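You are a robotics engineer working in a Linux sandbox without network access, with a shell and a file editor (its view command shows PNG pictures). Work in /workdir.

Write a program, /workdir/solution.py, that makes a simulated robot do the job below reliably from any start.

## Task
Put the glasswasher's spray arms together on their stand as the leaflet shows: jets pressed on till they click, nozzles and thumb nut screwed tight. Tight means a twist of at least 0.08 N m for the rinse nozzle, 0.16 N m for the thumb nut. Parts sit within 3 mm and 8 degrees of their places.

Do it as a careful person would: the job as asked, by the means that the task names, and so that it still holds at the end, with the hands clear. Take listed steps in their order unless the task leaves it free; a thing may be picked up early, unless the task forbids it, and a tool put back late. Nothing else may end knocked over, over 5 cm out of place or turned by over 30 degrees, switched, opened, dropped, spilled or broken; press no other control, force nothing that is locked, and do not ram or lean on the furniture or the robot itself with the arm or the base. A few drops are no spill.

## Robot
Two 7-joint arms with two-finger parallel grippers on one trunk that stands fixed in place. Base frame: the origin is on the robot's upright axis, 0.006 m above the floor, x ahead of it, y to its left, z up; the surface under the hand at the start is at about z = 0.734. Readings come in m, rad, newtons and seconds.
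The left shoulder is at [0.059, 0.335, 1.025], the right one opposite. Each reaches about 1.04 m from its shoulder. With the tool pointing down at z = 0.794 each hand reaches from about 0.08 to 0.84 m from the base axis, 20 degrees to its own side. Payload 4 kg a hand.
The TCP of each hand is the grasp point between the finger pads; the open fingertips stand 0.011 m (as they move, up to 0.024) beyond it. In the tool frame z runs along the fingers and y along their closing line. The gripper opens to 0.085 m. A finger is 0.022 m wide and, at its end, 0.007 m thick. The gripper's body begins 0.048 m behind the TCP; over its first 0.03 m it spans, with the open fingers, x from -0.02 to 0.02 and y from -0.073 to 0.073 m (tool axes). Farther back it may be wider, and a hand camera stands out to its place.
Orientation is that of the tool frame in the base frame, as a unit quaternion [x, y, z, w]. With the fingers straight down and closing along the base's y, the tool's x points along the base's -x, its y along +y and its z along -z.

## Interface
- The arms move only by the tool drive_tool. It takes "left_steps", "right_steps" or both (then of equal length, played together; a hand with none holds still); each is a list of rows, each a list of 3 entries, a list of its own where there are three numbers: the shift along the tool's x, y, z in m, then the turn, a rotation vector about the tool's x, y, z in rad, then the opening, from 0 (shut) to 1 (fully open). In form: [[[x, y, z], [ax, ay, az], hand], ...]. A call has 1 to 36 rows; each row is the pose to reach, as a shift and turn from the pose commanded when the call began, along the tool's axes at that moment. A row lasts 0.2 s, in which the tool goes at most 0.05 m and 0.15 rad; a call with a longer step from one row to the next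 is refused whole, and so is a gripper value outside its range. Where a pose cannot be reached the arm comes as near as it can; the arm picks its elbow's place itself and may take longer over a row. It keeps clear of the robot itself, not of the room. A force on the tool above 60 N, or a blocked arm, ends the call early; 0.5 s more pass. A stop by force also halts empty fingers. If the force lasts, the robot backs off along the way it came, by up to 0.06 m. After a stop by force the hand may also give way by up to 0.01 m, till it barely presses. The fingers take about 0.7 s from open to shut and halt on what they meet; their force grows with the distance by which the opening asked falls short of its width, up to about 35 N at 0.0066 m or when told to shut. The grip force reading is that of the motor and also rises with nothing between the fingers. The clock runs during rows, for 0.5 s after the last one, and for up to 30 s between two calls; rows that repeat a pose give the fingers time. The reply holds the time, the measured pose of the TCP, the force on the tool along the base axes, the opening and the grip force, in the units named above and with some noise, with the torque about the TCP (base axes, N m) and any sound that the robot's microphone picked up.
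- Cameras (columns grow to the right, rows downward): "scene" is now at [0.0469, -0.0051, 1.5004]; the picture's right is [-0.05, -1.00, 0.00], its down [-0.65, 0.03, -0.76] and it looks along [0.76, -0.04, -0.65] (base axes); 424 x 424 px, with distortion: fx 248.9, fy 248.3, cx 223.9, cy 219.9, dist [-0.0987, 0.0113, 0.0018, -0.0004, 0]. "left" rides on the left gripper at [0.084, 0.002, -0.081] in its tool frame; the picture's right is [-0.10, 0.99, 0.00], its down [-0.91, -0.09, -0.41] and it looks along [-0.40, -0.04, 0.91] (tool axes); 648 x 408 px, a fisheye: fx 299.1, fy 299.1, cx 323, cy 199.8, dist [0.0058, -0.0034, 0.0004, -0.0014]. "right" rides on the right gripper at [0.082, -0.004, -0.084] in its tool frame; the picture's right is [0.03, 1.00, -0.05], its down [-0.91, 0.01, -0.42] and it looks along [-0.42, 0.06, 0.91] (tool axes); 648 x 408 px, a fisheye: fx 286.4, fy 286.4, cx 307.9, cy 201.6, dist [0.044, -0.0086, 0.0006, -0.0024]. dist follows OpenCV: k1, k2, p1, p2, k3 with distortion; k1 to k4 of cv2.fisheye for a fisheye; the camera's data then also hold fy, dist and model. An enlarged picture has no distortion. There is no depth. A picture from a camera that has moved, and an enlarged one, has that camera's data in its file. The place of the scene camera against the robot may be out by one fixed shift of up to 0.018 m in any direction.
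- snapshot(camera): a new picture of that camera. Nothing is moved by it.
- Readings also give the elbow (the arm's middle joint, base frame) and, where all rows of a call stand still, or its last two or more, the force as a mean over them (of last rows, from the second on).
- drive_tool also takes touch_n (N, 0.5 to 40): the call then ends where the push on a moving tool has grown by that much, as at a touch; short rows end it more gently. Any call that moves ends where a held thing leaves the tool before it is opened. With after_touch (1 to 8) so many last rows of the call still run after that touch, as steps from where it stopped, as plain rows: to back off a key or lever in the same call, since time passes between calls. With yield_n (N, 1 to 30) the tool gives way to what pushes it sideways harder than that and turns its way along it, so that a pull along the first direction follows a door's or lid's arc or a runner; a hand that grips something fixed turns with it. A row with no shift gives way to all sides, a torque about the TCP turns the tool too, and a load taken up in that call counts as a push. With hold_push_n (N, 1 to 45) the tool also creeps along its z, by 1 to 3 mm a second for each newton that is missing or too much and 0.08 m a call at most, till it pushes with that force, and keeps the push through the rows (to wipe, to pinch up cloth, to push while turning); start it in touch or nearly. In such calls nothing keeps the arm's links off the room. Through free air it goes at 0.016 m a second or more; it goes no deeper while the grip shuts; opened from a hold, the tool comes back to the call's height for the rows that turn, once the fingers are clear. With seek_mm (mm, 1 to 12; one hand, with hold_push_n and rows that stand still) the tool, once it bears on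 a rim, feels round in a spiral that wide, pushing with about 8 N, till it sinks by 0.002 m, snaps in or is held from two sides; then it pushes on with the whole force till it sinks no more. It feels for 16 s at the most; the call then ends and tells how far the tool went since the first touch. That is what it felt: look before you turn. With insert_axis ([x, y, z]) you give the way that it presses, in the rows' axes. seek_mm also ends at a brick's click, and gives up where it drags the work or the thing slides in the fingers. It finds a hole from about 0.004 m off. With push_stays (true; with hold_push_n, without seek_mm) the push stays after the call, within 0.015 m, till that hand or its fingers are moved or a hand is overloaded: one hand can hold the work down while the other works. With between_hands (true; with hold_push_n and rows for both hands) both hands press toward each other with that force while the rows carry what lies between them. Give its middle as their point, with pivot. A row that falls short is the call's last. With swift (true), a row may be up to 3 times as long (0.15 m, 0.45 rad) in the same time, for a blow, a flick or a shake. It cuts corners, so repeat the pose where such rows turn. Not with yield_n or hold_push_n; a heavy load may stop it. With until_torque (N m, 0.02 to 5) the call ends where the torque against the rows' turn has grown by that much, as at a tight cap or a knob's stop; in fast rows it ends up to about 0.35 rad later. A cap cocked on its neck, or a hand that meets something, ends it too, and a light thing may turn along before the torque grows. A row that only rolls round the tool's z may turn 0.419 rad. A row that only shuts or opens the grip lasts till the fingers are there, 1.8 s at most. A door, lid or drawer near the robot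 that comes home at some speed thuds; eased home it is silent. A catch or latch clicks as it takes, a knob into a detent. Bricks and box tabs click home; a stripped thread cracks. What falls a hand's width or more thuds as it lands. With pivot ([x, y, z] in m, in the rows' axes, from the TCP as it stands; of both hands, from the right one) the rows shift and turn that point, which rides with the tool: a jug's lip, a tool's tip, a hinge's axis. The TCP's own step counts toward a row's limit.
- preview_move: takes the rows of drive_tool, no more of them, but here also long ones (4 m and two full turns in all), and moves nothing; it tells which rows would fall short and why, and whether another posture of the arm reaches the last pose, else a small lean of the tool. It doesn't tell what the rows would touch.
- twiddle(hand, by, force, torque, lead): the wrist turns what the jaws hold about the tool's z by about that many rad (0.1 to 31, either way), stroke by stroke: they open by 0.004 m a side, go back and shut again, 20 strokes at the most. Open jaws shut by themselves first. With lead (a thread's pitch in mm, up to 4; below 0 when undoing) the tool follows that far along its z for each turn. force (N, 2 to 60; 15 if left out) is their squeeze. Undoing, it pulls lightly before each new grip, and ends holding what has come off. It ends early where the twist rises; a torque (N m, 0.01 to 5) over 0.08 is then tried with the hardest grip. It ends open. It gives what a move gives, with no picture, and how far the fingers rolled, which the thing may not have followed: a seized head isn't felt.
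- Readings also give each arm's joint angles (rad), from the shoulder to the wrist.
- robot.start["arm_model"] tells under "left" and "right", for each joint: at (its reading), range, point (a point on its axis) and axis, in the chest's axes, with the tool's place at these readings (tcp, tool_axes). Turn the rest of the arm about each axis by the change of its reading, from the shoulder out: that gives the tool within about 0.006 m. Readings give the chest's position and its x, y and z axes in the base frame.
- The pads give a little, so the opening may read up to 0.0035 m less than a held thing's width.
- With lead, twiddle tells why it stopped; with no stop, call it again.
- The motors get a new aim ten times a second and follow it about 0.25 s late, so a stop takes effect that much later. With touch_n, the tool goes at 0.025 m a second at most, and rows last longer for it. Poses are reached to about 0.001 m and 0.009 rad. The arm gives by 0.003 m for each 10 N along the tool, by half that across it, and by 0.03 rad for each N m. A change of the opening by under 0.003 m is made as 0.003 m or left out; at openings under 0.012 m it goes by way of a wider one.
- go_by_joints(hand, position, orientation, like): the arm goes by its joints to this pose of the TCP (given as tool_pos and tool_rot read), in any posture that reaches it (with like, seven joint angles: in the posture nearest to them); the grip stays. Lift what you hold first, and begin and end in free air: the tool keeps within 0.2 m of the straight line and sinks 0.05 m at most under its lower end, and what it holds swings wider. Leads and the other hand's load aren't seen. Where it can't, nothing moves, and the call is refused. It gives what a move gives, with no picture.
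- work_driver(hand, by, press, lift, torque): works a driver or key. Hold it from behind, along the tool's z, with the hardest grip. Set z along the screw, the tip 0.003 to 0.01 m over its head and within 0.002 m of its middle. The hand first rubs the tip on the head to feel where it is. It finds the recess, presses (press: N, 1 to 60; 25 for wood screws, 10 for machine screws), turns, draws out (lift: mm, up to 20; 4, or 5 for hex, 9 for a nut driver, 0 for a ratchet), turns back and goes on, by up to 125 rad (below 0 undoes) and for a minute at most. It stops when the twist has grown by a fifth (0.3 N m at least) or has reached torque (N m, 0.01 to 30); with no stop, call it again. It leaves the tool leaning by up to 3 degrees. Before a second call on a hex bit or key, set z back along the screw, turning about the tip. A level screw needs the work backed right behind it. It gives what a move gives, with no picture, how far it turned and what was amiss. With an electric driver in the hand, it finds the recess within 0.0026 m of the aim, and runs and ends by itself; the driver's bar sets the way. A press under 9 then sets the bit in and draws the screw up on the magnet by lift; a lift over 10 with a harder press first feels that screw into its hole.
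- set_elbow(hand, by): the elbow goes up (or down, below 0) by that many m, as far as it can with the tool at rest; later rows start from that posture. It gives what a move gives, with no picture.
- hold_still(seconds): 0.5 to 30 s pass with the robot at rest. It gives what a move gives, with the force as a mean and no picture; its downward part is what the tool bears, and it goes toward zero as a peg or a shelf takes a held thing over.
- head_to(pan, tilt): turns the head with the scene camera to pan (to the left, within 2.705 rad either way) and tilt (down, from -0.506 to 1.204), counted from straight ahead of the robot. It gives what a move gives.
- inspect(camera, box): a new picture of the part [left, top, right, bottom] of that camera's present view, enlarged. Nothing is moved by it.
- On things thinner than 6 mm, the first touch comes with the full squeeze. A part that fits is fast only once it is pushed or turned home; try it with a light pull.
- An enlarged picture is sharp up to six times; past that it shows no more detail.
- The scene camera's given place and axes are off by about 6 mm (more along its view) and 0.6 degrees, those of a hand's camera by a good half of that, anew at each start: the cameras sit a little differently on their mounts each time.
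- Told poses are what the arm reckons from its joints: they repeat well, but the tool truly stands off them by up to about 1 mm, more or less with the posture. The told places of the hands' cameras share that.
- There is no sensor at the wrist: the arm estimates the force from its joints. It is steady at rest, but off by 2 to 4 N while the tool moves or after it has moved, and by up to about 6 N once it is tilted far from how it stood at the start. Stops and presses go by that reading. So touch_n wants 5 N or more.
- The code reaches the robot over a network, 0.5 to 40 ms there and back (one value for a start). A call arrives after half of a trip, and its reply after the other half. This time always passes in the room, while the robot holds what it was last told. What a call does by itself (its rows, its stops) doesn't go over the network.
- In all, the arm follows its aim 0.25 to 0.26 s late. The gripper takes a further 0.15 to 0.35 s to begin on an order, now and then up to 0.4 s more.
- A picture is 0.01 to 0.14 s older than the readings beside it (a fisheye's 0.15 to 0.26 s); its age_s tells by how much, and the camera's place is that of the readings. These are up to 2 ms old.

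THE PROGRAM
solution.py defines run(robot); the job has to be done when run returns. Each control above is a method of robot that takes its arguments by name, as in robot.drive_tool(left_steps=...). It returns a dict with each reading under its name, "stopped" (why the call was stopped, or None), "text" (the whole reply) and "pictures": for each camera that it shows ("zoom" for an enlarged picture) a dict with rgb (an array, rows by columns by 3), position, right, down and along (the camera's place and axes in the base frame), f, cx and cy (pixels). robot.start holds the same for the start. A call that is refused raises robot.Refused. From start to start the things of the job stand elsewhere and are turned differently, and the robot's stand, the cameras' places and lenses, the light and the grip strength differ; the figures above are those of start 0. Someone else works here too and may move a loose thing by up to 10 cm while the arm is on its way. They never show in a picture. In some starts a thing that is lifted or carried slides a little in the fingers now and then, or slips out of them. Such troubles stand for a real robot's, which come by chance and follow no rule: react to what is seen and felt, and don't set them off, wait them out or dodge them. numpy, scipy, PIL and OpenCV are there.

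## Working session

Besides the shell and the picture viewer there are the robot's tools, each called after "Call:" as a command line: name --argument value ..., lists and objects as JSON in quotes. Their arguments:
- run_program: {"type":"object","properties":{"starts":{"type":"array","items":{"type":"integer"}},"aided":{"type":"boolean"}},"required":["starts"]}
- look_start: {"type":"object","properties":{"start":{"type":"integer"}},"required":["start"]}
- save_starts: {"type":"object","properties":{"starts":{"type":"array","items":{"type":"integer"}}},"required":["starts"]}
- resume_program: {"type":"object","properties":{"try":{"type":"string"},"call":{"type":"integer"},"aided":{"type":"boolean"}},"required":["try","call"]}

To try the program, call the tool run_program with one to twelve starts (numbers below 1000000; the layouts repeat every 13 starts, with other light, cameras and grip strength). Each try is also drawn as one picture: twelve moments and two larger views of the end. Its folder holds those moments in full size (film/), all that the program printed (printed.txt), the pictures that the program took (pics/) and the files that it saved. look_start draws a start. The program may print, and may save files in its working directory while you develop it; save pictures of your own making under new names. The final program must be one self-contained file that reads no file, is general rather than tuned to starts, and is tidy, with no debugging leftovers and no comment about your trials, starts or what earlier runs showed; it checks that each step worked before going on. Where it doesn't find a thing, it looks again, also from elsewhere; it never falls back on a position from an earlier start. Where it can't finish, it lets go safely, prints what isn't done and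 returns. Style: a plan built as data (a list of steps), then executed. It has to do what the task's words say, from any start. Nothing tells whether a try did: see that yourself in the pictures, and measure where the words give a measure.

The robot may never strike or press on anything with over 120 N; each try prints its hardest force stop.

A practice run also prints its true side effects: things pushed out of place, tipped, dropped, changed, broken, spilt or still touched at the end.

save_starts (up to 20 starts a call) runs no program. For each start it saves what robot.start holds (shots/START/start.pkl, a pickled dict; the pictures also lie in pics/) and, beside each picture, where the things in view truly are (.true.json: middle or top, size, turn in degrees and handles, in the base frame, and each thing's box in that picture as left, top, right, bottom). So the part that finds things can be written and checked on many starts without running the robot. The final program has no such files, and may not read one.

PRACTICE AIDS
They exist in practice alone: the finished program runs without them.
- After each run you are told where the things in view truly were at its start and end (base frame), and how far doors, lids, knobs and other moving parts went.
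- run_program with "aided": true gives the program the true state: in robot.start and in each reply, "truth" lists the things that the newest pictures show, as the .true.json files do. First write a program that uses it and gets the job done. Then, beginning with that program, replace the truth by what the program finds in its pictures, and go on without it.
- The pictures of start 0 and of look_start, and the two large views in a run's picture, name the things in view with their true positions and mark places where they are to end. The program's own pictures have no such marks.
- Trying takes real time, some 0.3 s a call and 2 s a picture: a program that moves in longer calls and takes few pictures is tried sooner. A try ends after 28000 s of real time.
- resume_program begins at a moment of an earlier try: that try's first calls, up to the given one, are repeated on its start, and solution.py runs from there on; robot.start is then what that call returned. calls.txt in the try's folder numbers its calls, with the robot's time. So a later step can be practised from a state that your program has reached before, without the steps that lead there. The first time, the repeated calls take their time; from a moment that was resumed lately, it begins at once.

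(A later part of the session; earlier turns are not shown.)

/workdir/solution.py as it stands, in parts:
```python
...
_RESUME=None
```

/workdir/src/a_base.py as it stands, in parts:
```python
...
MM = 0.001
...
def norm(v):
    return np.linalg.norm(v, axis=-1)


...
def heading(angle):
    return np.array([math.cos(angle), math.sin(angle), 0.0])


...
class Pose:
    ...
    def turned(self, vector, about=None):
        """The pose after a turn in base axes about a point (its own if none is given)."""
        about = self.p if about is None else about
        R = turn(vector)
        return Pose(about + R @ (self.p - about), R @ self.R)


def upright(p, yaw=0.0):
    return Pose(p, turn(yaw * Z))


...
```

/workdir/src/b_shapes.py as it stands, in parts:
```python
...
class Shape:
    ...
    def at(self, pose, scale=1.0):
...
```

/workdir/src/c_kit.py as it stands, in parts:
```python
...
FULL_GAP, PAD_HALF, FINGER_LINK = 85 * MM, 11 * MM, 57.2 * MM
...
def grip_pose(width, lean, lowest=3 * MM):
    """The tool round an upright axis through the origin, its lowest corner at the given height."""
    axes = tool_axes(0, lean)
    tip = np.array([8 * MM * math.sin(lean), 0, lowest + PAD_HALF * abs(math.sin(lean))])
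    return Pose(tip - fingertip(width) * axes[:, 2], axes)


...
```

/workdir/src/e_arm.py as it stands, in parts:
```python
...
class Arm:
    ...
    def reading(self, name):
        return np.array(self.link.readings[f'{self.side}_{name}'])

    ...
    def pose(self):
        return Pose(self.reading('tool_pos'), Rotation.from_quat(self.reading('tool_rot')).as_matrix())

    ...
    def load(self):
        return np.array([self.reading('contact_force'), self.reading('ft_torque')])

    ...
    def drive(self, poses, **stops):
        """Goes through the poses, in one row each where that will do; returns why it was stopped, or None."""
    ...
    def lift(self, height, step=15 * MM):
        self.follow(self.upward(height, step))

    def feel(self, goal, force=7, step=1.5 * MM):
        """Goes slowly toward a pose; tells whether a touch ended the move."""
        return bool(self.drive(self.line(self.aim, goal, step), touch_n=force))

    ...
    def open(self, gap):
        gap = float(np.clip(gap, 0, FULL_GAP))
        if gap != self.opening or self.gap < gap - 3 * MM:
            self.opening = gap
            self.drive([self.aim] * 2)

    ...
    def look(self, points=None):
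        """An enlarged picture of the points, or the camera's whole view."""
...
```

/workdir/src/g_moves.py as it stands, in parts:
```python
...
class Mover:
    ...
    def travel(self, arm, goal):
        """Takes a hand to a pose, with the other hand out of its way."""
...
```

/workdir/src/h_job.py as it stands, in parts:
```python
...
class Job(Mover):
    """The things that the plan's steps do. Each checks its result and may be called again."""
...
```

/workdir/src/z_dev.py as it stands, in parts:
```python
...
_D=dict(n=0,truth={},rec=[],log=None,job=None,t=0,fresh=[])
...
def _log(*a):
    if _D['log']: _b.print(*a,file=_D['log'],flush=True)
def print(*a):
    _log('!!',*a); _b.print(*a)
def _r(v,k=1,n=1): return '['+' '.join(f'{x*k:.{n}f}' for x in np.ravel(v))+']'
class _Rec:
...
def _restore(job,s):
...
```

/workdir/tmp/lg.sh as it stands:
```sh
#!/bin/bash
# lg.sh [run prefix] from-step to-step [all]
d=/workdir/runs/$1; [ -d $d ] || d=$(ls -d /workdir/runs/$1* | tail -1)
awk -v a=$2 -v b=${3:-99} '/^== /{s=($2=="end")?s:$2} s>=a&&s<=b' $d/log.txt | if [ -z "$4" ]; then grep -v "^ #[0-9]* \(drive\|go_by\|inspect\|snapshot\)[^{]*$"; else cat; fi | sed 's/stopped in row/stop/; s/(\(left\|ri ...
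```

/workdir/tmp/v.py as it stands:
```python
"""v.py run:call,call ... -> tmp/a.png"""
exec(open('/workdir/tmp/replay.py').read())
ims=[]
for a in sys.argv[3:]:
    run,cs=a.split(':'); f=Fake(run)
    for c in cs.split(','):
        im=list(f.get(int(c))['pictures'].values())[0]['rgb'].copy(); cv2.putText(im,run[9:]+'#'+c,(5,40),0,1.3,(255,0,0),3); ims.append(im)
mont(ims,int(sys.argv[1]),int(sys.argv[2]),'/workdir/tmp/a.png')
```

```bash
cd /workdir && cat tmp/w4.py; python3 tmp/w4.py 033; grep -n -B12 -A12 "blocked" runs/033_start18/log.txt | cut -c1-190
```

```text
exec(open('/workdir/tmp/replay.py').read())
for d in sorted(glob.glob(f'/workdir/runs/{sys.argv[1]}*')):
    run=d.split('/')[-1]; f=Fake(run); job=Job(f); st=f.data['states']; trays=st[max(st)][1]['bench'][3]
    area=convex(np.vstack(trays+[o.shoulder+SHOULDER_ROOM for o in job.arms])); prev=f.rec[0][2]; J=[]; H=[]; W=[]; EL=[]
    for i,(n,kw,e) in enumerate(f.rec):
        if isinstance(e,str): 
            if n=='go_by_joints': print('  refused',np.round(prev[kw['hand']+'_joint angles'],1),np.round(kw['like'],1))
            continue
        if 't' not in e: continue
        h=kw.get('hand') or ('left' if 'left_steps' in kw else 'right'); arm=[a for a in job.arms if a.side==h][0]
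        q0,q1=np.array(prev[h+'_joint angles']),np.array(e[h+'_joint angles'])
        (H if 'blocked' in str(e['stopped']) else EL).append(round(float(inside(area,np.array(e[h+'_elbow']))),3))
        W.append((round(-inside(area,arm.forward(q1)[0]@arm.wrist.skin[:,0]).min(),3),i))
        if n=='go_by_joints':
            P=[arm.forward(q0+t*(q1-q0))[0] for t in np.linspace(0,1,13)]
            ju=[max(0,-inside(area,p@arm.wrist.skin[:,0]).min()) for p in P]
            J.append((round(min(P[0].p[2],P[-1].p[2])-min(p.p[2] for p in P),3),round(max(ju)-max(ju[0],ju[-1]),3),round(abs(q1-kw['like']).max(),2),round(e['t']-prev['t'],1),i))
        prev=e
    J=np.array(J); print(run[4:],'sink,jut,like-err,t',J.max(0)[:4],'tmin',J[:,3].min(),'elbow min',min(EL),'hits',H,'jut',max(W))
print(job.arms[0].limits.T)
start14 sink,jut,like-err,t [0.021 0.003 0.2   7.9  ] tmin 1.2 elbow min 0.039 hits [] jut (np.float64(0.013), 343)
start16 sink,jut,like-err,t [0.019 0.    0.09  9.7  ] tmin 1.3 elbow min -0.028 hits [] jut (np.float64(0.029), 30)
start18 sink,jut,like-err,t [0.024 0.    0.21  9.8  ] tmin 1.2 elbow min 0.057 hits [0.185] jut (np.float64(0.022), 15)
start23 sink,jut,like-err,t [0.021 0.    0.23  9.   ] tmin 1.3 elbow min 0.055 hits [] jut (np.float64(0.026), 155)
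start25 sink,jut,like-err,t [0.024 0.    0.14  9.6  ] tmin 1.2 elbow min 0.055 hits [] jut (np.float64(0.008), 255)
start26 sink,jut,like-err,t [0.025 0.008 0.17  8.3  ] tmin 1.2 elbow min 0.062 hits [] jut (np.float64(0.033), 135)
[[-3.0543 -2.1991 -3.0543  0.0349 -3.0543 -2.042  -3.0543]
 [ 3.0543  2.1991  3.0543  2.5307  3.0543  2.042   3.0543]]
464- #269 drive l n=17 t=483 p=[739.8 72.2 829.1] F=[-1 1 4] gap=17.3 q3=-0.20 q4=0.98 q7=0.4 ey=0.26 {'touch_n': 7}  stopped in row 16 (left hand): the force on the tool changed by as much 
465- #270 drive l n=1 t=484 p=[739.1 72.6 828.9] F=[0 -0 7] gap=17.3 q3=-0.20 q4=0.99 q7=0.4 ey=0.27   
466- #271 drive l n=1 t=485 p=[739.4 72.5 828.7] F=[0 -0 9] gap=17.3 q3=-0.20 q4=0.99 q7=0.4 ey=0.27   
467- #272 drive l n=1 t=486 p=[739.9 72.3 828.6] F=[-0 0 10] gap=17.3 q3=-0.20 q4=0.99 q7=0.4 ey=0.27   
468-    offer jet 3 aside [0.0 0.0 0.0] depth 6.6 foot 799.1 lag 4.9 [743.0 67.0 808.0] yaw 85.0 tilt 4
469- #273 drive l n=4 t=487 p=[740.3 72.1 828.2] F=[0 0 13] gap=17.3 q3=-0.20 q4=0.99 q7=0.4 ey=0.27 {'hold_push_n': 13}  
470- #274 drive l n=4 t=488 p=[740.8 71.6 827.9] F=[-0 1 17] gap=17.3 q3=-0.21 q4=1.00 q7=0.4 ey=0.27 {'hold_push_n': 18}  
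471- #275 drive l n=4 t=490 p=[741.9 71.0 828.0] F=[-2 1 20] gap=17.3 q3=-0.20 q4=0.99 q7=0.4 ey=0.27 {'hold_push_n': 22}  
472- #276 drive l n=4 t=491 p=[743.2 70.4 827.3] F=[-3 2 25] gap=17.3 q3=-0.20 q4=1.00 q7=0.4 ey=0.27 {'hold_push_n': 26}  
473- #277 drive l n=4 t=492 p=[743.6 69.9 825.0] F=[-3 2 27] gap=17.3 q3=-0.20 q4=1.00 q7=0.4 ey=0.27 {'hold_push_n': 30}  
474- #278 drive l n=4 t=494 p=[744.2 69.5 824.1] F=[-5 4 34] gap=17.3 q3=-0.21 q4=1.00 q7=0.4 ey=0.27 {'hold_push_n': 34}  
475- #279 drive l n=4 t=495 p=[745.2 68.8 824.1] F=[-6 4 38] gap=17.3 q3=-0.21 q4=1.00 q7=0.4 ey=0.27 {'hold_push_n': 39}  
476: #280 drive l n=4 t=497 p=[746.3 68.0 825.9] F=[-1 1 6] gap=17.3 q3=-0.21 q4=1.00 q7=0.4 ey=0.27 {'hold_push_n': 44}  stopped in row 4 (left hand): the arm was blocked (hand on something
477- #281 drive l n=7 t=499 p=[746.2 68.1 826.2] F=[-1 0 4] gap=17.3 q3=-0.21 q4=1.00 q7=0.4 ey=0.27 {'hold_push_n': 4}  
478-    press False [715.0 10.0 815.0] yaw -116.0 tilt 0
479- #282 drive l n=1 t=499 p=[745.9 68.5 826.7] F=[-1 -1 2] gap=17.3 q3=-0.21 q4=1.00 q7=0.4 ey=0.27   
480- #283 drive l n=2 t=501 p=[746.6 68.8 828.4] F=[-0 2 2] gap=30.1 q3=-0.21 q4=0.99 q7=0.4 ey=0.27   
481- #284 drive l n=4 t=502 p=[746.8 68.4 852.5] F=[-0 1 2] gap=30.1 q3=-0.21 q4=0.97 q7=0.4 ey=0.27   
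482- #285 drive l n=2 t=504 p=[746.8 68.4 852.4] F=[-0 1 2] gap=85.1 q3=-0.21 q4=0.97 q7=0.4 ey=0.27   
483- #286 drive l n=7 t=506 p=[784.6 68.7 870.4] F=[0 3 0] gap=85.1 q3=-0.20 q4=0.70 q7=0.4 ey=0.26   
484- #287 inspect [231, 32, 607, 408]
485-      search track [0.40 0.37]
486-      search track_arm [0.53 0.53 0.43]
487-    track [715.1 9.1 748.9] 62.6 stand err[0.1 -0.9 0.7] yaw -1.4 tilt 0.0/0; rel -5.4 wash arm err[-0.7 -1.2 0.3] yaw 0.2 tilt 0.9/0
488-      search heights_on [0.62 0.62 0.56]
```

```bash
cd /workdir && grep "calibrate \|offer\|check_held\|sight " runs/033_start23/log.txt | sed 's/  */ /g' | cut -c1-130 | (head -3; tail -42)
```

```text
== 1 calibrate the hand cameras (call 4, t 14, cpu 1, wall 13)
 search calibrate [0.87 0.87 0.87 0.86]
 search calibrate [0.90 0.90 0.90 0.90]
877.8] moved [-0.1 -0.2 0.4]
 offer thumb nut aside [-0.8 -0.0 -0.0] depth 7.1 foot 870.7 lag 5.4 [606.0 -483.0 882.0] yaw -6.0 tilt 0
 sight [606.0 -483.7 891.7] moved [0.1 -0.3 -1.1]
```

```bash
cd /workdir && grep "  calibrate \|offer\|check_held [0-9]\|sight " runs/033_start23/log.txt | sed 's/  */ /g' | cut -c1-130 > tmp/o.txt; head -2 tmp/o.txt; tail -46 tmp/o.txt; sed -n 489,530p runs/033_start18/log.txt | grep -v search | sed 's/q3=.*ey=[-0-9.]*//' | cut -c1-130
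```

```text
 calibrate right bush [-3.6 -1.3 -3.9] [0.27 -0.07 0.00] size 0.9822 table 0.7437
 check_held 0.78 d[-0.0 -0.3 0.0] r[0.0 0.2 -0.0] bush err[0.7 -0.1 -0.5] tilt 0.1/0
 check_held 0.63 d[-0.3 -0.2 -0.1] r[-0.0 0.1 0.0] nozzle err[0.3 -0.8 -0.3] tilt 0.1/0
 sight [699.6 -490.5 853.9] moved [0.0 0.1 0.3]
 offer nozzle 1 aside [0.0 6.5 0.0] depth 0.4 foot 845.8 lag 4.7 [701.0 -497.0 856.0] yaw -96.0 tilt 4
 check_held 0.50 d[0.2 -0.1 -0.1] r[-0.0 0.0 0.0] nozzle err[-0.0 -0.2 -1.0] tilt 0.3/0
 check_held 0.63 d[-0.3 0.1 0.0] r[-0.0 -0.1 -0.0] nozzle err[0.1 -0.2 -0.7] tilt 0.1/0
 sight [698.5 -490.7 855.1] moved [0.1 0.2 0.6]
 offer nozzle 1 aside [0.0 0.0 0.0] depth 2.1 foot 844.0 lag 4.8 [700.0 -491.0 855.0] yaw -98.0 tilt 4
 check_held 0.57 d[-0.2 0.1 -0.8] r[-0.2 -8.0 -0.0] nozzle err[0.6 -1.0 -1.3] tilt 7.8/8
 check_held 0.66 d[-0.3 -0.1 0.3] r[-0.0 -0.1 -0.0] nozzle err[-0.4 -0.3 -0.9] tilt 0.2/0
 sight [699.2 -490.2 854.0] moved [0.1 0.0 0.4]
 offer nozzle 1 aside [0.8 0.0 0.0] depth 1.3 foot 844.9 lag 4.7 [702.0 -490.0 856.0] yaw -99.0 tilt 3
 check_held 0.56 d[0.2 -0.1 -0.1] r[-0.0 0.1 0.0] nozzle err[-0.1 -0.9 -1.5] tilt 0.5/0
 check_held 0.66 d[-0.1 0.1 0.1] r[-0.0 0.0 0.0] nozzle err[0.1 -0.4 -1.3] tilt 0.1/0
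 sight [698.3 -489.9 851.8] moved [-0.0 0.0 -0.2]
 offer nozzle 1 aside [-0.8 -0.0 -0.0] depth 4.9 foot 841.0 lag 5.1 [699.0 -489.0 853.0] yaw -100.0 tilt 4
 check_held 0.64 d[-0.1 -0.0 0.0] r[-0.0 0.6 0.0] nozzle err[0.4 -0.5 -0.3] tilt 0.6/0
 check_held 0.73 d[0.1 0.0 0.0] r[-0.0 0.0 0.0] nozzle err[0.3 -0.6 0.2] tilt 0.3/1
 sight [514.8 -477.9 859.0] moved [0.0 -0.0 0.2]
 offer nozzle 2 aside [0.0 6.5 0.0] depth 0.3 foot 846.1 lag 4.6 [512.0 -484.0 856.0] yaw 90.0 tilt 4
 check_held 0.64 d[-0.1 -0.3 0.1] r[-0.0 0.2 0.0] nozzle err[0.4 -0.5 -0.4] tilt 0.4/0
 check_held 0.73 d[-0.0 0.1 0.1] r[-0.0 -0.1 -0.0] nozzle err[0.6 -0.7 -0.6] tilt 0.0/1
 sight [514.6 -478.5 855.2] moved [0.1 -0.2 0.6]
 offer nozzle 2 aside [0.0 0.0 0.0] depth 4.4 foot 841.8 lag 5.9 [512.0 -478.0 852.0] yaw 92.0 tilt 4
 sight [698.8 -488.5 869.1] moved [0.0 0.0 0.2]
 sight [513.6 -477.8 869.3] moved [0.1 0.1 0.2]
 check_held 0.64 d[-0.9 -0.2 -0.8] r[-0.0 0.3 0.0] bush err[-0.3 0.3 -1.5] tilt 0.4/1
 check_held 0.82 d[-0.3 0.5 0.0] r[-0.0 0.7 0.0] bush err[-0.6 -0.6 -1.8] tilt 0.6/0
 sight [606.2 -483.9 877.4] moved [-0.6 -0.3 -0.0]
 offer upper bush aside [0.0 0.0 0.0] depth 26.4 foot 851.0 lag 0.1 [606.0 -484.0 864.0] yaw 15.0 tilt 1
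 check_held 0.52 d[-0.8 0.0 -0.3] r[0.1 0.5 -0.0] nut err[-0.9 0.6 -2.0] tilt 0.6/0
 check_held 0.69 d[0.2 0.1 0.2] r[-0.0 -0.0 -0.0] nut err[-1.1 0.0 -1.5] tilt 0.2/0
 sight [606.3 -483.6 876.6] moved [-0.2 -0.4 -0.9]
 offer thumb nut aside [0.0 6.5 0.0] depth 1.6 foot 875.1 lag 5.4 [605.0 -490.0 887.0] yaw -10.0 tilt 1
 check_held 0.54 d[-0.4 0.1 -0.3] r[0.0 0.0 -0.0] nut err[-0.7 0.2 -1.8] tilt 0.2/1
 check_held 0.67 d[0.3 -0.3 0.4] r[0.0 0.1 -0.0] nut err[-1.2 0.4 -2.1] tilt 0.3/1
 sight [606.6 -483.7 877.5] moved [-0.1 -0.3 0.0]
 offer thumb nut aside [0.0 0.0 0.0] depth 3.3 foot 874.2 lag 5.4 [607.0 -483.0 886.0] yaw -6.0 tilt 0
 check_held 0.56 d[-0.1 -0.1 -0.4] r[0.0 0.2 -0.0] nut err[-0.9 -0.0 -2.1] tilt 0.3/1
 check_held 0.65 d[0.3 0.2 0.2] r[-0.0 -0.1 -0.0] nut err[-0.3 -0.3 -1.6] tilt 0.4/1
 sight [606.6 -483.7 877.4] moved [-0.1 -0.0 -0.1]
 offer thumb nut aside [0.8 0.0 0.0] depth 2.4 foot 875.0 lag 5.8 [608.0 -484.0 887.0] yaw -6.0 tilt 0
 check_held 0.56 d[-0.0 -0.1 -0.4] r[0.0 -0.1 0.0] nut err[-0.8 -0.4 -1.8] tilt 0.4/1
 check_held 0.68 d[0.1 -0.3 0.4] r[0.0 0.0 -0.0] nut err[-0.8 0.2 -1.5] tilt 0.4/1
 sight [606.7 -483.8 877.8] moved [-0.1 -0.2 0.4]
 offer thumb nut aside [-0.8 -0.0 -0.0] depth 7.1 foot 870.7 lag 5.4 [606.0 -483.0 882.0] yaw -6.0 tilt 0
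 sight [606.0 -483.7 891.7] moved [0.1 -0.3 -1.1]
    heights_on [2.5]jet err[-1.2 -0.3 -2.7] tilt 0.9/0
    choose_stance left lean 0.30 swing 0.1
 #288 drive l n=2 t=509 p=[784.6 68.6 870.5] F=[0 3 0] gap=42.9    
 #289 drive l n=9 t=511 p=[708.6 83.1 866.4] F=[2 1 1] gap=42.9    
 #290 inspect [194, 0, 602, 408]
    track [715.8 9.0 748.9] 63.6 stand err[0.8 -1.0 0.7] yaw -0.4 tilt 0.0/0; rel -6.6 wash arm err[0.4 -1.2 0.4] yaw -0.1 tilt 0.
 #291 drive l n=8 t=514 p=[770.4 62.2 874.8] F=[-0 0 1] gap=42.9    
 #292 inspect [268, 231, 396, 359]
    sight [750.3 62.4 822.6] moved [0.1 -0.0 4.2]
 #293 drive l n=2 t=516 p=[770.4 62.4 875.1] F=[-1 0 0] gap=0.0    
 #294 drive l n=5 t=518 p=[750.8 62.5 872.7] F=[0 2 1] gap=0.0    
 #295 drive l n=28 t=523 p=[751.6 62.8 844.3] F=[-0 1 3] gap=0.0  {'touch_n': 7}  stopped in row 25 (left hand): the force on the 
 #296 drive l n=4 t=525 p=[752.4 62.1 843.5] F=[-1 2 12] gap=0.0  {'hold_push_n': 13}  
 #297 drive l n=4 t=526 p=[753.6 61.3 843.3] F=[-1 2 17] gap=0.0  {'hold_push_n': 18}  
 #298 drive l n=4 t=527 p=[754.6 60.7 843.0] F=[-2 2 22] gap=0.0  {'hold_push_n': 22}  
 #299 drive l n=4 t=529 p=[754.3 59.7 842.3] F=[-3 2 25] gap=0.0  {'hold_push_n': 26}  
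 #300 drive l n=4 t=530 p=[756.6 59.1 841.7] F=[-2 2 28] gap=0.0  {'hold_push_n': 30} {'heard': 'snap'} 
 #301 drive l n=7 t=532 p=[752.2 62.3 842.9] F=[1 0 5] gap=0.0  {'hold_push_n': 4}  
    press True [715.0 10.0 815.0] yaw -116.0 tilt 0
 #302 drive l n=8 t=534 p=[751.2 62.4 870.1] F=[-1 2 0] gap=0.0    
 #303 drive l n=2 t=536 p=[751.1 62.5 869.8] F=[-0 2 0] gap=84.8    
 #304 drive l n=7 t=538 p=[788.8 62.4 887.5] F=[-1 1 2] gap=84.8    
 #305 inspect [218, 50, 576, 408]
    track [714.3 8.4 748.9] 63.7 stand err[-0.7 -1.6 0.8] yaw -0.3 tilt 0.0/0; rel -6.4 wash arm err[-1.0 -0.6 -0.4] yaw 0.3 tilt 
    heights_on [0.6]jet err[-0.5 0.3 -1.2] tilt 0.4/0
 #306 drive r n=2 t=541 p=[340.2 -337.0 1048.8] F=[0 -1 -0] gap=38.4    
 #307 drive l n=5 t=542 p=[788.3 62.2 968.3] F=[-0 1 2] gap=84.8    
 #308 go_by l n=0 t=547 p=[340.2 323.5 1048.9] F=[2 -1 4] gap=84.8    
 #309 go_by r n=0 t=551 p=[664.7 -67.2 968.4] F=[-1 -1 -1] gap=38.4    
 #310 drive r n=11 t=554 p=[664.8 -67.7 856.5] F=[0 0 -0] gap=38.4    
 #311 inspect [176, 0, 488, 312]
    track [716.3 11.0 748.7] 64.1 stand err[1.3 1.0 0.6] yaw 0.1 tilt 0.0/0; rel -6.8 wash arm err[1.3 1.3 0.4] yaw 0.3 tilt 0.6/0
 #312 drive r n=3 t=555 p=[667.2 -66.0 853.4] F=[1 0 -1] gap=38.4    
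 #313 drive r n=14 t=559 p=[667.6 -65.7 811.0] F=[-0 0 -1] gap=38.4  {'touch_n': 8}  
```

```bash
cd /workdir && sed -i "s/        W.append((round(-inside/        if inside(area,np.array(e[h+'_elbow']))<0.03: print('   low',i,n,h,EL[-1],np.round(q1,2),np.round(e[h+'_elbow'],2))\n        W.append((round(-inside/" tmp/w4.py && python3 tmp/w4.py 033_start16 | head -20; grep "^== " runs/033_start16/log.txt | head -6
```

```text
   low 0 start right -0.028 [-0.87  0.55 -1.49  1.55  0.55  1.54  2.52] [ 0.19 -0.5   1.39]
start16 sink,jut,like-err,t [0.019 0.    0.09  9.7  ] tmin 1.3 elbow min -0.028 hits [] jut (np.float64(0.029), 30)
[[-3.0543 -2.1991 -3.0543  0.0349 -3.0543 -2.042  -3.0543]
 [ 3.0543  2.1991  3.0543  2.5307  3.0543  2.042   3.0543]]
== 0 find the trays  (call 0, t 0, cpu 1, wall 0)
== 1 calibrate the hand cameras  (call 4, t 16, cpu 1, wall 14)
== 2 find the parts  (call 59, t 105, cpu 8, wall 114)
== 3 find the stand  (call 81, t 127, cpu 19, wall 158)
== 4 put on the lower bush  (call 85, t 137, cpu 20, wall 168)
== 5 put on the wash arm  (call 110, t 198, cpu 23, wall 247)
```

```bash
cd /workdir && ls -d runs/*start7 runs/*start20 runs/*start33 2>/dev/null; tmp/lg.sh 030_start7 5 5 all | sed 's/q3=.*ey=[-0-9.]*//' | head -32 | cut -c1-150; grep -n "outline_tray" runs/030_start7/log.txt; grep -n "inspect\|snapshot" runs/030_start7/log.txt | sed -n 20,50p | awk '{printf "%s ", $2 $3}'; cat tmp/x2.py
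```

```text
runs/003_start20
runs/028_start7
runs/029_start7
runs/030_start7
== 5 put on the wash arm (call 114, t 203, cpu 15, wall 191)
 choose_grasp 22.2 right lean 0.66->0.66 at [-7 0 36] twist -0.57->0.54 stretch 0.701->0.562 tilt 0.0->0.0
 #115 drive r n=2 t=205 p=[678.7 -170.2 960.7] F=[1 -0 -2] gap=85.2  
 #116 go_by_joints REFUSED it found no way there; nothing moved
 #117 drive r n=16 t=208 p=[664.5 25.3 905.1] F=[1 -1 -1] gap=85.2  
 #118 drive r n=15 t=212 p=[651.4 220.2 844.7] F=[0 -1 -1] gap=85.2  
 #119 drive r n=7 t=214 p=[646.6 290.3 819.3] F=[2 -1 -2] gap=85.2  
 #120 drive r n=2 t=216 p=[646.5 290.4 819.4] F=[2 -1 -2] gap=66.0  
 #121 inspect [200, 141, 452, 393]
 search check_loose [0.76 0.76]
 check_loose wash arm err[0.0 -0.2 0.1] yaw 0.0 tilt 0.0/0
 #122 drive r n=3 t=217 p=[646.9 289.6 815.4] F=[1 -1 -1] gap=66.0  
 #123 drive r n=12 t=220 p=[646.7 289.7 779.1] F=[1 -1 -0] gap=66.0  {'touch_n': 8} 
 #124 drive r n=2 t=222 p=[646.9 290.3 780.0] F=[1 -2 -0] gap=50.8  
 #125 drive r n=4 t=223 p=[646.3 290.2 799.6] F=[1 1 -7] gap=50.8  
 #126 set_e r n=0 t=226 p=[647.2 290.5 799.6] F=[-0 -1 -6] gap=50.8  {'by': 0.2} 
 #127 drive r n=14 t=229 p=[648.6 136.4 871.3] F=[-4 6 -7] gap=51.2  
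 #128 drive r n=13 t=232 p=[654.9 -23.4 949.4] F=[-0 2 -0] gap=0.0  stop 13 : the held thing left the tool; the commanded pose is now th
!! put on the wash arm: the wash arm is no longer between the fingers
 #129 drive r n=2 t=234 p=[658.9 -30.2 941.7] F=[-0 -1 -1] gap=6.0  {'heard': 'thud'} 
 #130 drive r n=2 t=235 p=[659.1 -30.5 960.7] F=[0 -3 -2] gap=6.0  
 #131 go_by r n=0 t=238 p=[674.0 -73.2 991.4] F=[2 -0 -2] gap=6.0  
 #132 drive r n=4 t=239 p=[673.9 -73.3 990.9] F=[2 -0 -2] gap=6.0  
 #133 drive r n=2 t=241 p=[673.9 -73.3 990.9] F=[2 -0 -2] gap=85.2  
 #134 inspect [168, 0, 462, 294]
 search track [0.03 0.02]
 candidates None r=23 0.41 0.16 0.14 0.13 0.11
 find_stand stand err[0.9 -0.8 0.9] yaw -0.4 tilt 0.0/0
 track [816.9 -159.8 740.8] 32.6 stand err[0.9 -0.8 0.9] yaw -0.4 tilt 0.0/0
 #135 drive r n=2 t=245 p=[673.9 -73.2 990.9] F=[2 -0 -2] gap=27.2  
 #136 drive r n=11 t=248 p=[780.8 -138.3 951.2] F=[1 -0 0] gap=27.2  
 #137 drive r n=5 t=249 p=[816.9 -159.5 931.6] F=[2 0 1] gap=27.2  
10:    outline_tray [685 206 755] [261 306]
62:    outline_tray [710 -386 756] [253 297]
106:    outline_tray [712 -390 756] [255 299]
139:    outline_tray [685 205 756] [254 298]
#56inspect #59inspect #62inspect #66snapshot #67inspect #68inspect #69inspect #70inspect #71inspect #72inspect #73inspect #74inspect #75inspect #76inspect #80snapshot #81inspect #82inspect #83inspect #84inspect #88inspect #92inspect #99inspect #101inspect #114inspect #121inspect #134inspect #138inspect #150inspect #152inspect #156inspect #164inspect def run(robot):
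    _D['log']=open('log.txt','w'); job=Job(_Rec(robot)); arm=job.arms[0]; arm.opening=0
    def tr(): _log('     ',[(t['name'][:6],t['centre'],t['tilt']) for t in _D['fresh'] if t['name']=='spindle stand' or t['name']=='wash arm' or norm(np.array(t['centre'])-arm.pose.p)<.04])
    inward=unit(np.array([606.3-594.6,-481.8+600.3,0])); start=arm.pose; mouth=np.array([.596,-.6,.792])
    start=start.turned(-.06*np.cross(Z,inward),mouth); arm.drive([start,start]); tr()
    for depth in np.arange(6,52,3)*MM:
        goal=start+(max(0,depth-12*MM)*.9*inward-depth*Z)
        s=arm.drive([arm.aim.toward(goal,.5),goal]); tr()
        if job.link.clicks or s: break
    arm.drive(arm.line(arm.aim,start,3*MM)); arm.open(.035); arm.lift(.05); tr()
```

```bash
cd /workdir && python3 tmp/v.py 2 620 030_start7:81,134 && python3 - <<'E'
import json,glob
for s in (7,33):
    for t in json.load(open(glob.glob(f'/workdir/shots/{s}/pics/*scene.true.json')[0])):
        if 'tray' in t['name'] or 'wash arm' in t['name']: print(s,{k:v for k,v in t.items() if k!='box'})
E
```

```text
Traceback (most recent call last):
  File "<stdin>", line 4, in <module>
TypeError: string indices must be integers, not 'str'
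```

View /workdir/tmp/a.png

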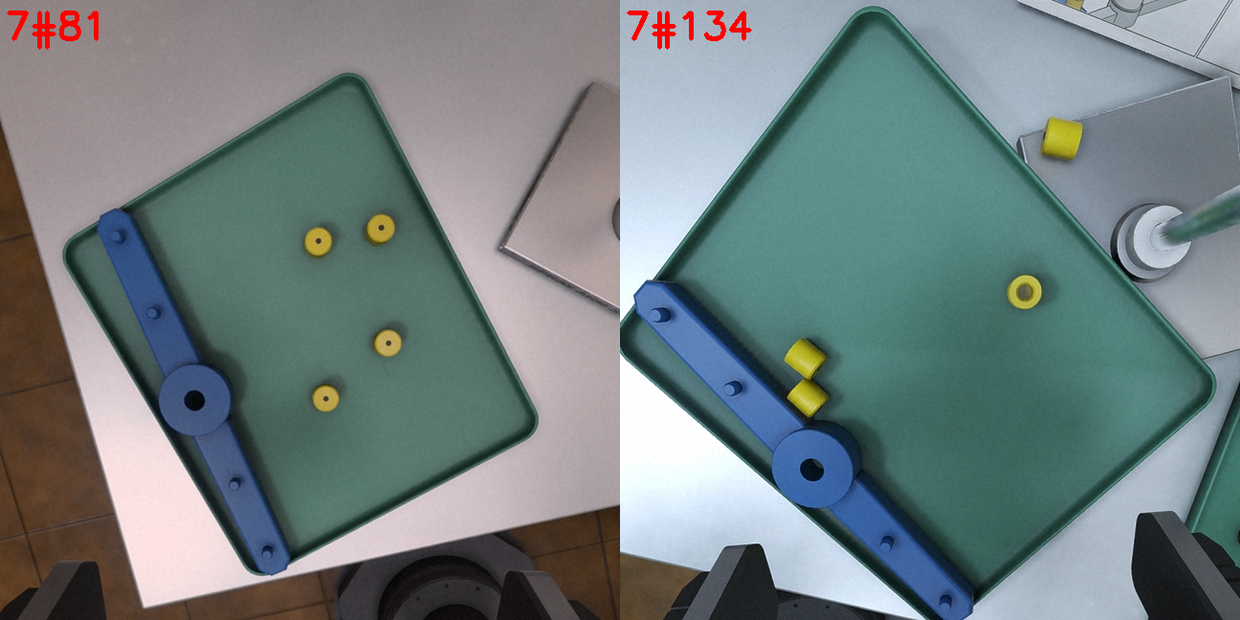

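```bash
cd /workdir && python3 - <<'E'
import pickle,numpy as np
for run,calls in (('030_start7',range(123,131)),):
    rec=pickle.load(open(f'runs/{run}/rec.pkl','rb'))['rec']
    for i in calls:
        e=rec[i][2]
        if isinstance(e,str): continue
        print(i,e.get('right_contact_force'),e.get('right_ft_torque'),[(t['name'][:9],t['centre'],t['yaw'],t['tilt'],t['size'] if i==123 else '') for t in e.get('truth',[]) if ('tray' in t['name'] and t['centre'][1]>-.3) or t['name']=='wash arm'])
E
for s in 14 16 18 23 25 26; do tmp/lg.sh 033_start$s 5 5 all | grep -A2 "touch_n': 8" | head -3 | awk '{printf "%s %s %s %s | ", $8,$9,$10,$11}'; echo; done
```

```text
123 [0.6, -1.3, -0.3] [0.0, 0.05, 0.11] [('wash arm', [0.654, 0.292, 0.759], 14.0, 0, [0.3, 0.051, 0.029]), ('parts tra', [0.684, 0.206, 0.748], -71.0, 0, [0.257, 0.301, 0.015])]
124 [0.7, -2.4, -0.4] [0.01, 0.2, 0.42] [('wash arm', [0.654, 0.292, 0.759], 14.0, 0, ''), ('parts tra', [0.683, 0.206, 0.748], -71.0, 0, '')]
125 [0.6, 0.6, -6.8] [0.1, -0.02, -0.28] [('wash arm', [0.653, 0.292, 0.779], 14.0, 0, ''), ('parts tra', [0.683, 0.206, 0.766], -71.0, 1, '')]
126 [-0.1, -0.8, -5.8] [0.22, 0.06, -0.12] [('wash arm', [0.654, 0.292, 0.779], 14.0, 0, ''), ('parts tra', [0.683, 0.206, 0.765], -72.0, 1, '')]
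127 [-3.7, 6.3, -6.7] [0.56, 0.33, -0.26] [('wash arm', [0.654, 0.141, 0.85], 32.0, 4, ''), ('parts tra', [0.709, 0.069, 0.831], -53.0, 5, '')]
128 [-0.3, 1.5, -0.2] [-0.3, -0.06, -0.23] [('wash arm', [0.663, -0.01, 0.89], 64.0, 29, ''), ('parts tra', [0.727, -0.048, 0.836], -28.0, 31, '')]
129 [-0.3, -1.2, -0.7] [0.06, -0.16, -0.13] [('wash arm', [0.617, -0.002, 0.763], 60.0, 7, ''), ('parts tra', [0.7, -0.043, 0.759], -26.0, 5, '')]
130 [0.0, -2.8, -2.1] [0.35, -0.15, -0.04] [('wash arm', [0.617, -0.002, 0.763], 60.0, 7, ''), ('parts tra', [0.7, -0.043, 0.759], -26.0, 5, '')]
779.8] F=[0 -1 2] | 779.7] F=[-0 0 2] | 800.0] F=[-0 -0 -2] | 
776.6] F=[2 1 1] | 776.7] F=[1 2 1] | 797.1] F=[3 3 -1] | 
778.6] F=[1 1 2] | 779.0] F=[1 1 2] | 799.2] F=[-1 2 -0] | 
773.3] F=[2 -2 2] | 774.2] F=[1 -1 3] | 793.6] F=[-1 -2 -3] | 
766.8] F=[-1 -1 1] | 766.7] F=[-1 -1 1] | 786.7] F=[-1 2 -2] | 
766.7] F=[2 -0 1] | 766.7] F=[3 -0 1] | 786.3] F=[1 -0 -0] | 
```

```bash
cd /workdir && cat build.py && grep -n "" runs/030_start7/calls.txt | sed -n 122,128p | cut -c1-120 && python3 - <<'E'
import json,glob,numpy as np
for s in range(13):
    T={}
    for f in glob.glob(f'/workdir/shots/{s}/pics/*.true.json'):
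        j=json.load(open(f)); j=j if isinstance(j,list) else [v for v in j.values() if isinstance(v,list)][0]
        for t in j: T[t['name'],tuple(t['centre'])]=t
    for a in [t for t in T.values() if t['name'] in('wash arm','rinse arm')]:
        tr=min([t for t in T.values() if 'tray' in t['name']],key=lambda t:np.linalg.norm(np.subtract(t['centre'],a['centre'])))
        R=lambda y:np.array([[np.cos(y),-np.sin(y)],[np.sin(y),np.cos(y)]])
        ends=[R(np.radians(tr['yaw'])).T@(np.array(a['centre'][:2])+R(np.radians(a['yaw']))@[k*a['size'][0]/2,0]-tr['centre'][:2]) for k in(1,-1)]
        print(s,a['name'],a['size'][0],tr['size'][:2],[round(1000*min(np.array(tr['size'][:2])/2-abs(e))) for e in ends],end=' | ')
    print()
E
```

```text
#!/usr/bin/env python3
"""build.py [final] [stop=N] [resume=RUN:STEP] [extra=file]"""
import glob,sys,pickle,base64,zlib
a=dict(x.split('=') if '=' in x else (x,1) for x in sys.argv[1:])
s=''.join(open(f).read() for f in sorted(glob.glob('/workdir/src/[a-y]_*.py')))
if 'final' not in a:
    res=None
    if 'resume' in a:
        run,step=a['resume'].split(':'); d=glob.glob(f'/workdir/runs/{run}*')[0]; D=pickle.load(open(d+'/rec.pkl','rb')); n,st=D['states'][int(step)]; tot=int(open(d+'/calls.txt').read().strip().split('\n')[-1].split()[0])
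        res=(int(step),base64.b64encode(zlib.compress(pickle.dumps(st))).decode()); print('resume',d.split('/')[-1],'call',n+tot-(len(D['rec'])-1))
    s+=open('/workdir/src/z_dev.py').read()+f"_STOP={a.get('stop')}\n_RESUME={res!r}\n"
    if 'extra' in a: s+=open(a['extra']).read()
open('/workdir/solution.py','w').write(s); compile(s,'solution.py','exec'); print(len(s.split('\n')),'lines')
122:122 219.7 s drive_tool
123:123 221.7 s drive_tool
124:124 223.1 s drive_tool
125:125 225.6 s set_elbow
126:126 228.9 s drive_tool
127:127 232.4 s drive_tool
128:128 233.7 s drive_tool
0 wash arm 0.298 [0.252, 0.345] [22, 23] | 0 rinse arm 0.251 [0.252, 0.345] [24, 60] | 
1 wash arm 0.259 [0.253, 0.303] [3, 43] | 1 rinse arm 0.218 [0.253, 0.303] [38, 37] | 
2 wash arm 0.286 [0.284, 0.336] [3, 48] | 2 rinse arm 0.241 [0.284, 0.336] [34, 62] | 
3 wash arm 0.286 [0.281, 0.334] [30, 32] | 3 rinse arm 0.241 [0.281, 0.334] [45, 56] | 
4 wash arm 0.267 [0.249, 0.338] [23, 57] | 4 rinse arm 0.225 [0.249, 0.338] [19, 58] | 
5 wash arm 0.271 [0.274, 0.316] [-571, -585] | 5 rinse arm 0.229 [0.274, 0.316] [26, 50] | 
6 wash arm 0.278 [0.276, 0.348] [30, 17] | 6 rinse arm 0.234 [0.276, 0.348] [-542, -518] | 
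7 wash arm 0.3 [0.257, 0.301] [1, 1] | 7 rinse arm 0.253 [0.257, 0.301] [17, 33] | 
8 wash arm 0.273 [0.268, 0.315] [-541, -545] | 8 rinse arm 0.23 [0.268, 0.315] [21, 62] | 
9 wash arm 0.283 [0.277, 0.308] [-602, -539] | 9 rinse arm 0.239 [0.277, 0.308] [22, 47] | 
10 wash arm 0.273 [0.254, 0.312] [-526, -610] | 10 rinse arm 0.23 [0.254, 0.312] [27, 55] | 
11 wash arm 0.277 [0.282, 0.311] [39, 7] | 11 rinse arm 0.233 [0.282, 0.311] [24, 54] | 
12 wash arm 0.28 [0.287, 0.34] [-412, -535] | 12 rinse arm 0.236 [0.287, 0.34] [66, 25] | 
```

```bash
cd /workdir && cat > tmp/x3.py <<'E'
def run(robot):
    _D['log']=open('log.txt','w'); job=Job(_Rec(robot)); arm=job.arms[0]; arm.opening=0
    def tr():
        T=[t for t in _D['fresh'] if ('tray' in t['name'] and t['centre'][1]>-.1) or t['name']=='wash arm']
        _log('     ',_r(arm.load[1],1,2),[(t['name'][:6],t['centre'],t['yaw'],t['tilt']) for t in T]); return max([t['tilt'] for t in T if 'tray' in t['name']]+[0])
    a=heading(math.radians(14)); pivot=np.array([.654,.292,.7445])+.027*np.cross(a,Z); start=arm.pose
    arm.drive([start+-d*Z for d in (.004,.008,.012,.016)]); tr()
    for phi in np.arange(.05,.72,.05):
        s=arm.drive([start.turned(phi*a,pivot)+-.016*Z])
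        if tr()>4 or s: break
    arm.drive([arm.aim+d*Z for d in (.008,.016,.024,.032)]); tr()
E
./build.py extra=tmp/x3.py
```

```text
2179 lines
```

Call:
resume_program --try "030_start7" --call 123 --aided true

```text
start 7: the program ran to its end; ended at 235 s after 18 calls; force stops 0; side effects: the hand isn't clear of spray wash arm; picture: runs/034_start7/film.png
truly, at the start (base frame, m): spindle stand middle [0.725, -0.052, 0.813], turned -127.0 degrees; bearing bush middle [0.593, -0.318, 0.752], turned 69.0 degrees; wash arm middle [0.654, 0.292, 0.759], turned 14.0 degrees; spacer sleeve middle [0.749, -0.329, 0.761], turned 24.0 degrees; rinse arm middle [0.706, -0.442, 0.756], turned -170.0 degrees; bearing bush middle [0.613, -0.408, 0.752], turned 134.0 degrees; wash jet middle [0.751, 0.182, 0.754], turned -77.0 degrees; wash jet middle [0.637, 0.196, 0.754], turned 175.0 degrees; wash jet middle [0.67, 0.144, 0.754], turned -168.0 degrees; wash jet middle [0.752, 0.136, 0.754], turned 82.0 degrees; rinse nozzle middle [0.657, -0.314, 0.756], turned -36.0 degrees; rinse nozzle middle [0.673, -0.393, 0.756], turned -6.0 degrees; thumb nut middle [0.755, -0.387, 0.755], turned -107.0 degrees; parts tray middle [0.711, -0.389, 0.748], turned -87.0 degrees; parts tray middle [0.684, 0.206, 0.748], turned -71.0 degrees
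truly, at the end (base frame, m): spindle stand middle [0.725, -0.052, 0.813], turned -127.0 degrees; wash arm middle [0.652, 0.304, 0.76], turned 14.0 degrees; spacer sleeve middle [0.749, -0.329, 0.761], turned 24.0 degrees; wash jet middle [0.746, 0.192, 0.754], turned -79.0 degrees; wash jet middle [0.632, 0.209, 0.754], turned 174.0 degrees; wash jet middle [0.664, 0.155, 0.754], turned -169.0 degrees; wash jet middle [0.746, 0.146, 0.754], turned 81.0 degrees; rinse nozzle middle [0.657, -0.314, 0.756], turned -36.0 degrees; parts tray middle [0.68, 0.218, 0.748], turned -72.0 degrees
```

```bash
cd /workdir && sed 's/q3=.*ey=[-0-9.]*//; s/drive r n=[0-9]* t=[0-9]*//' runs/034_start7/log.txt | paste - - | sed 's/  */ /g; s/, /,/g' | cut -c1-170
```

```text
 #1 snapshot 	 #2 snapshot 
 #3 p=[647.2 290.1 779.4] F=[-6 -9 16] gap=50.8 	 [-0.14 0.12 0.14] [('wash a',[0.654,0.292,0.759],14.0,0),('parts ',[0.684,0.206,0.748],-71.0,0)]
 #4 p=[647.4 289.5 778.5] F=[-4 -6 14] gap=51.2 	 [-0.56 0.09 0.16] [('wash a',[0.654,0.292,0.759],14.0,1),('parts ',[0.684,0.206,0.748],-71.0,0)]
 #5 p=[647.7 288.9 777.7] F=[-2 -2 11] gap=51.6 	 [-0.85 -0.23 0.23] [('wash a',[0.654,0.292,0.759],14.0,1),('parts ',[0.684,0.206,0.748],-71.0,0)]
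 #6 p=[648.2 288.3 776.3] F=[-2 1 8] gap=52.4 	 [-1.14 -0.47 0.19] [('wash a',[0.654,0.292,0.759],14.0,1),('parts ',[0.684,0.206,0.748],-71.0,0)]
 #7 p=[648.5 287.6 775.5] F=[1 5 6] gap=53.2 	 [-1.23 -0.46 0.14] [('wash a',[0.654,0.292,0.759],14.0,1),('parts ',[0.684,0.206,0.748],-71.0,0)]
 #8 p=[647.4 285.1 774.7] F=[-0 4 3] gap=54.0 	 [-1.39 -0.48 0.29] [('wash a',[0.653,0.29,0.76],15.0,2),('parts ',[0.683,0.204,0.748],-71.0,0)]
 #9 p=[647.6 283.8 777.4] F=[1 4 3] gap=54.4 	 [-1.47 -0.61 0.26] [('wash a',[0.653,0.289,0.763],15.0,3),('parts ',[0.683,0.204,0.75],-71.0,1)]
 #10 p=[651.0 276.5 775.6] F=[0 1 3] gap=55.2 	 [-1.44 -0.53 -0.06] [('wash a',[0.656,0.283,0.76],14.0,2),('parts ',[0.684,0.197,0.748],-72.0,0)]
 #11 p=[651.4 274.9 777.2] F=[-2 -0 4] gap=55.6 	 [-1.10 -0.30 -0.19] [('wash a',[0.656,0.283,0.76],14.0,2),('parts ',[0.684,0.197,0.748],-72.0,0)]
 #12 p=[652.0 273.6 777.8] F=[-0 3 4] gap=55.6 	 [-1.51 -0.44 -0.37] [('wash a',[0.656,0.283,0.76],14.0,2),('parts ',[0.684,0.197,0.748],-72.0,0)]
 #13 p=[657.4 267.5 782.5] F=[0 -5 7] gap=23.6 	 [-0.26 -0.28 -0.31] [('wash a',[0.658,0.295,0.76],13.0,2),('parts ',[0.685,0.208,0.748],-73.0,0)]
 #14 p=[658.3 265.7 782.7] F=[0 -5 7] gap=22.8 	 [-0.19 -0.34 -0.36] [('wash a',[0.658,0.295,0.76],13.0,2),('parts ',[0.685,0.208,0.748],-73.0,0)]
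 #15 p=[658.3 264.4 782.6] F=[1 -3 6] gap=22.4 	 [-0.36 -0.34 -0.41] [('wash a',[0.658,0.295,0.76],13.0,2),('parts ',[0.685,0.208,0.748],-73.0,0)]
 #16 p=[658.8 263.2 782.3] F=[1 -2 7] gap=22.4 	 [-0.49 -0.34 -0.46] [('wash a',[0.658,0.295,0.76],13.0,2),('parts ',[0.685,0.208,0.748],-73.0,0)]
 #17 p=[659.1 261.9 781.6] F=[1 -1 6] gap=22.4 	 [-0.44 -0.46 -0.24] [('wash a',[0.658,0.295,0.76],13.0,3),('parts ',[0.685,0.208,0.748],-73.0,0)]
 #18 p=[654.0 262.5 797.3] F=[-1 -3 -3] gap=0.0 stopped in row 4 (right hand): the held thing left the tool; the commanded pose is now the	 [0.26 -0.35 -0.11] [('wash a',
```

```bash
cd /workdir
cat > tmp/x3.py <<'E'
def run(robot):
    _D['log']=open('log.txt','w'); job=Job(_Rec(robot)); _restore(job,_pk.loads(_zl.decompress(_b64.b64decode(_RESUME[1])))); arm=job.arms[1]
    def tr():
        T=[t for t in _D['fresh'] if ('tray' in t['name'] and t['centre'][1]>-.1) or t['name']=='wash arm']
        _log('     ',arm.reading('gripper_force'),[(t['centre'],t['yaw'],t['tilt']) for t in T])
    yaw=math.radians(17); at=lambda g:upright(np.array([.762,.348,.7445])-g/2*heading(yaw+math.pi/2),yaw)@grip_pose(g,.3,.002)
    job.travel(arm,at(0)+.04*Z); arm.open(0); arm.look(); tr()
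    arm.feel(at(0),8,3*MM); tr()
    for i in range(12):
        g=arm.gap; arm.opening=min(FULL_GAP,g+.016); arm.drive([at(g+.002)]*(4 if i<6 else 25)); tr()
        if arm.gap>.08: break
    arm.look(); arm.open(arm.gap-.008); arm.lift(.05); tr()
E
python3 - <<'E'
import pickle
D=pickle.load(open('/workdir/runs/030_start7/rec.pkl','rb')); print([len(a) for a in D['states'][5][1]['arms']], D['states'][5][0])
E
```

```text
[9, 9] 114
```

```bash
cd /workdir && ./build.py resume=030_start7:5 extra=tmp/x3.py; sed -n 112,116p runs/030_start7/calls.txt | cut -c1-60; grep -c REFUSED runs/030_start7/log.txt; grep -n "#11[2-5] " runs/030_start7/log.txt | cut -c1-60
```

```text
resume 030_start7 call 113
2180 lines
112 201.7 s go_by_joints
113 203.2 s drive_tool
114 203.2 s inspect
115 204.7 s drive_tool
116 208.4 s drive_tool
1
195: #112 go_by r n=0 t=202 p=[678.0 -169.8 960.3] F=[2 0 -1
196: #113 drive r n=5 t=203 p=[678.1 -170.6 938.5] F=[1 -0 0
197: #114 inspect [135, 91, 347, 303]
204: #115 drive r n=2 t=205 p=[678.7 -170.2 960.7] F=[1 -0 -
```

Call:
resume_program --try "030_start7" --call 113 --aided true

```text
start 7: the program ran to its end; ended at 229 s after 17 calls; force stops 0; side effects: none; picture: runs/035_start7/film.png
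truly, at the start (base frame, m): spindle stand middle [0.725, -0.052, 0.813], turned -127.0 degrees; bearing bush middle [0.593, -0.318, 0.752], turned 69.0 degrees; wash arm middle [0.654, 0.292, 0.759], turned 14.0 degrees; spacer sleeve middle [0.749, -0.329, 0.761], turned 24.0 degrees; rinse arm middle [0.706, -0.442, 0.756], turned -170.0 degrees; bearing bush middle [0.613, -0.408, 0.752], turned 134.0 degrees; wash jet middle [0.751, 0.182, 0.754], turned -77.0 degrees; wash jet middle [0.637, 0.196, 0.754], turned 175.0 degrees; wash jet middle [0.67, 0.144, 0.754], turned -168.0 degrees; wash jet middle [0.752, 0.136, 0.754], turned 82.0 degrees; rinse nozzle middle [0.657, -0.314, 0.756], turned -36.0 degrees; rinse nozzle middle [0.673, -0.393, 0.756], turned -6.0 degrees; thumb nut middle [0.755, -0.387, 0.755], turned -107.0 degrees; parts tray middle [0.711, -0.389, 0.748], turned -87.0 degrees; parts tray middle [0.684, 0.206, 0.748], turned -71.0 degrees
truly, at the end (base frame, m): spindle stand middle [0.725, -0.052, 0.813], turned -127.0 degrees; bearing bush middle [0.725, -0.053, 0.77], turned 76.0 degrees; wash arm middle [0.666, 0.267, 0.759], turned 9.0 degrees; spacer sleeve middle [0.749, -0.329, 0.761], turned 24.0 degrees; rinse arm middle [0.706, -0.442, 0.756], turned -170.0 degrees; bearing bush middle [0.613, -0.408, 0.752], turned 134.0 degrees; wash jet middle [0.751, 0.148, 0.754], turned -83.0 degrees; wash jet middle [0.64, 0.173, 0.754], turned 170.0 degrees; wash jet middle [0.667, 0.118, 0.754], turned -173.0 degrees; wash jet middle [0.748, 0.103, 0.754], turned 77.0 degrees; rinse nozzle middle [0.657, -0.314, 0.756], turned -36.0 degrees; rinse nozzle middle [0.673, -0.393, 0.756], turned -6.0 degrees; thumb nut middle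 [0.755, -0.387, 0.755], turned -107.0 degrees; parts tray middle [0.687, 0.178, 0.748], turned -77.0 degrees
```

```bash
cd /workdir && sed 's/q3=.*ey=[-0-9.]*//; s/drive . n=[0-9]* //' runs/035_start7/log.txt | tr '\n' '~' | sed 's/~   */ /g' | tr '~' '\n' | sed 's/  */ /g; s/, /,/g' | cut -c1-170
```

```text
 #1 snapshot 
 #2 snapshot 
 #3 t=204 p=[678.9 -169.7 960.3] F=[1 -0 -2] gap=85.2 
 #4 go_by r n=0 t=208 p=[338.6 -350.4 1041.1] F=[1 1 -2] gap=85.2 
 #5 go_by l n=0 t=211 p=[757.6 347.1 960.4] F=[-0 1 -0] gap=85.2 
 #6 t=214 p=[757.6 346.4 812.9] F=[-2 2 1] gap=85.2 
 #7 t=216 p=[757.7 346.4 813.1] F=[-2 2 1] gap=0.0 
 #8 snapshot 31.6 [([0.654,0.292,0.759],14.0,0),([0.684,0.206,0.748],-71.0,0)]
 #9 t=219 p=[757.3 346.4 772.7] F=[-1 0 0] gap=0.0 {'touch_n': 8} 32.5 [([0.654,0.292,0.759],14.0,0),([0.684,0.206,0.748],-71.0,0)]
 #10 t=220 p=[757.1 348.1 773.7] F=[-2 3 1] gap=16.4 0.0 [([0.655,0.291,0.759],14.0,0),([0.684,0.205,0.748],-71.0,0)]
 #11 t=222 p=[760.6 337.8 773.0] F=[-1 2 0] gap=34.0 0.1 [([0.657,0.281,0.759],11.0,1),([0.682,0.193,0.748],-74.0,0)]
 #12 t=223 p=[762.7 329.2 770.9] F=[-2 -1 -0] gap=52.8 0.1 [([0.657,0.274,0.761],11.0,1),([0.681,0.186,0.749],-74.0,0)]
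 #13 t=224 p=[767.0 321.3 771.0] F=[-2 2 4] gap=71.2 0.5 [([0.659,0.274,0.759],11.0,1),([0.683,0.186,0.748],-75.0,0)]
 #14 t=226 p=[772.0 316.1 770.9] F=[-5 5 10] gap=83.2 0.0 [([0.666,0.267,0.759],9.0,1),([0.687,0.178,0.748],-77.0,0)]
 #15 snapshot 
 #16 t=227 p=[773.9 310.6 769.7] F=[1 0 6] gap=77.6 
 #17 t=229 p=[770.6 312.7 813.9] F=[-1 1 0] gap=75.2 0.1 [([0.666,0.267,0.759],9.0,0),([0.687,0.178,0.748],-77.0,0)]
```

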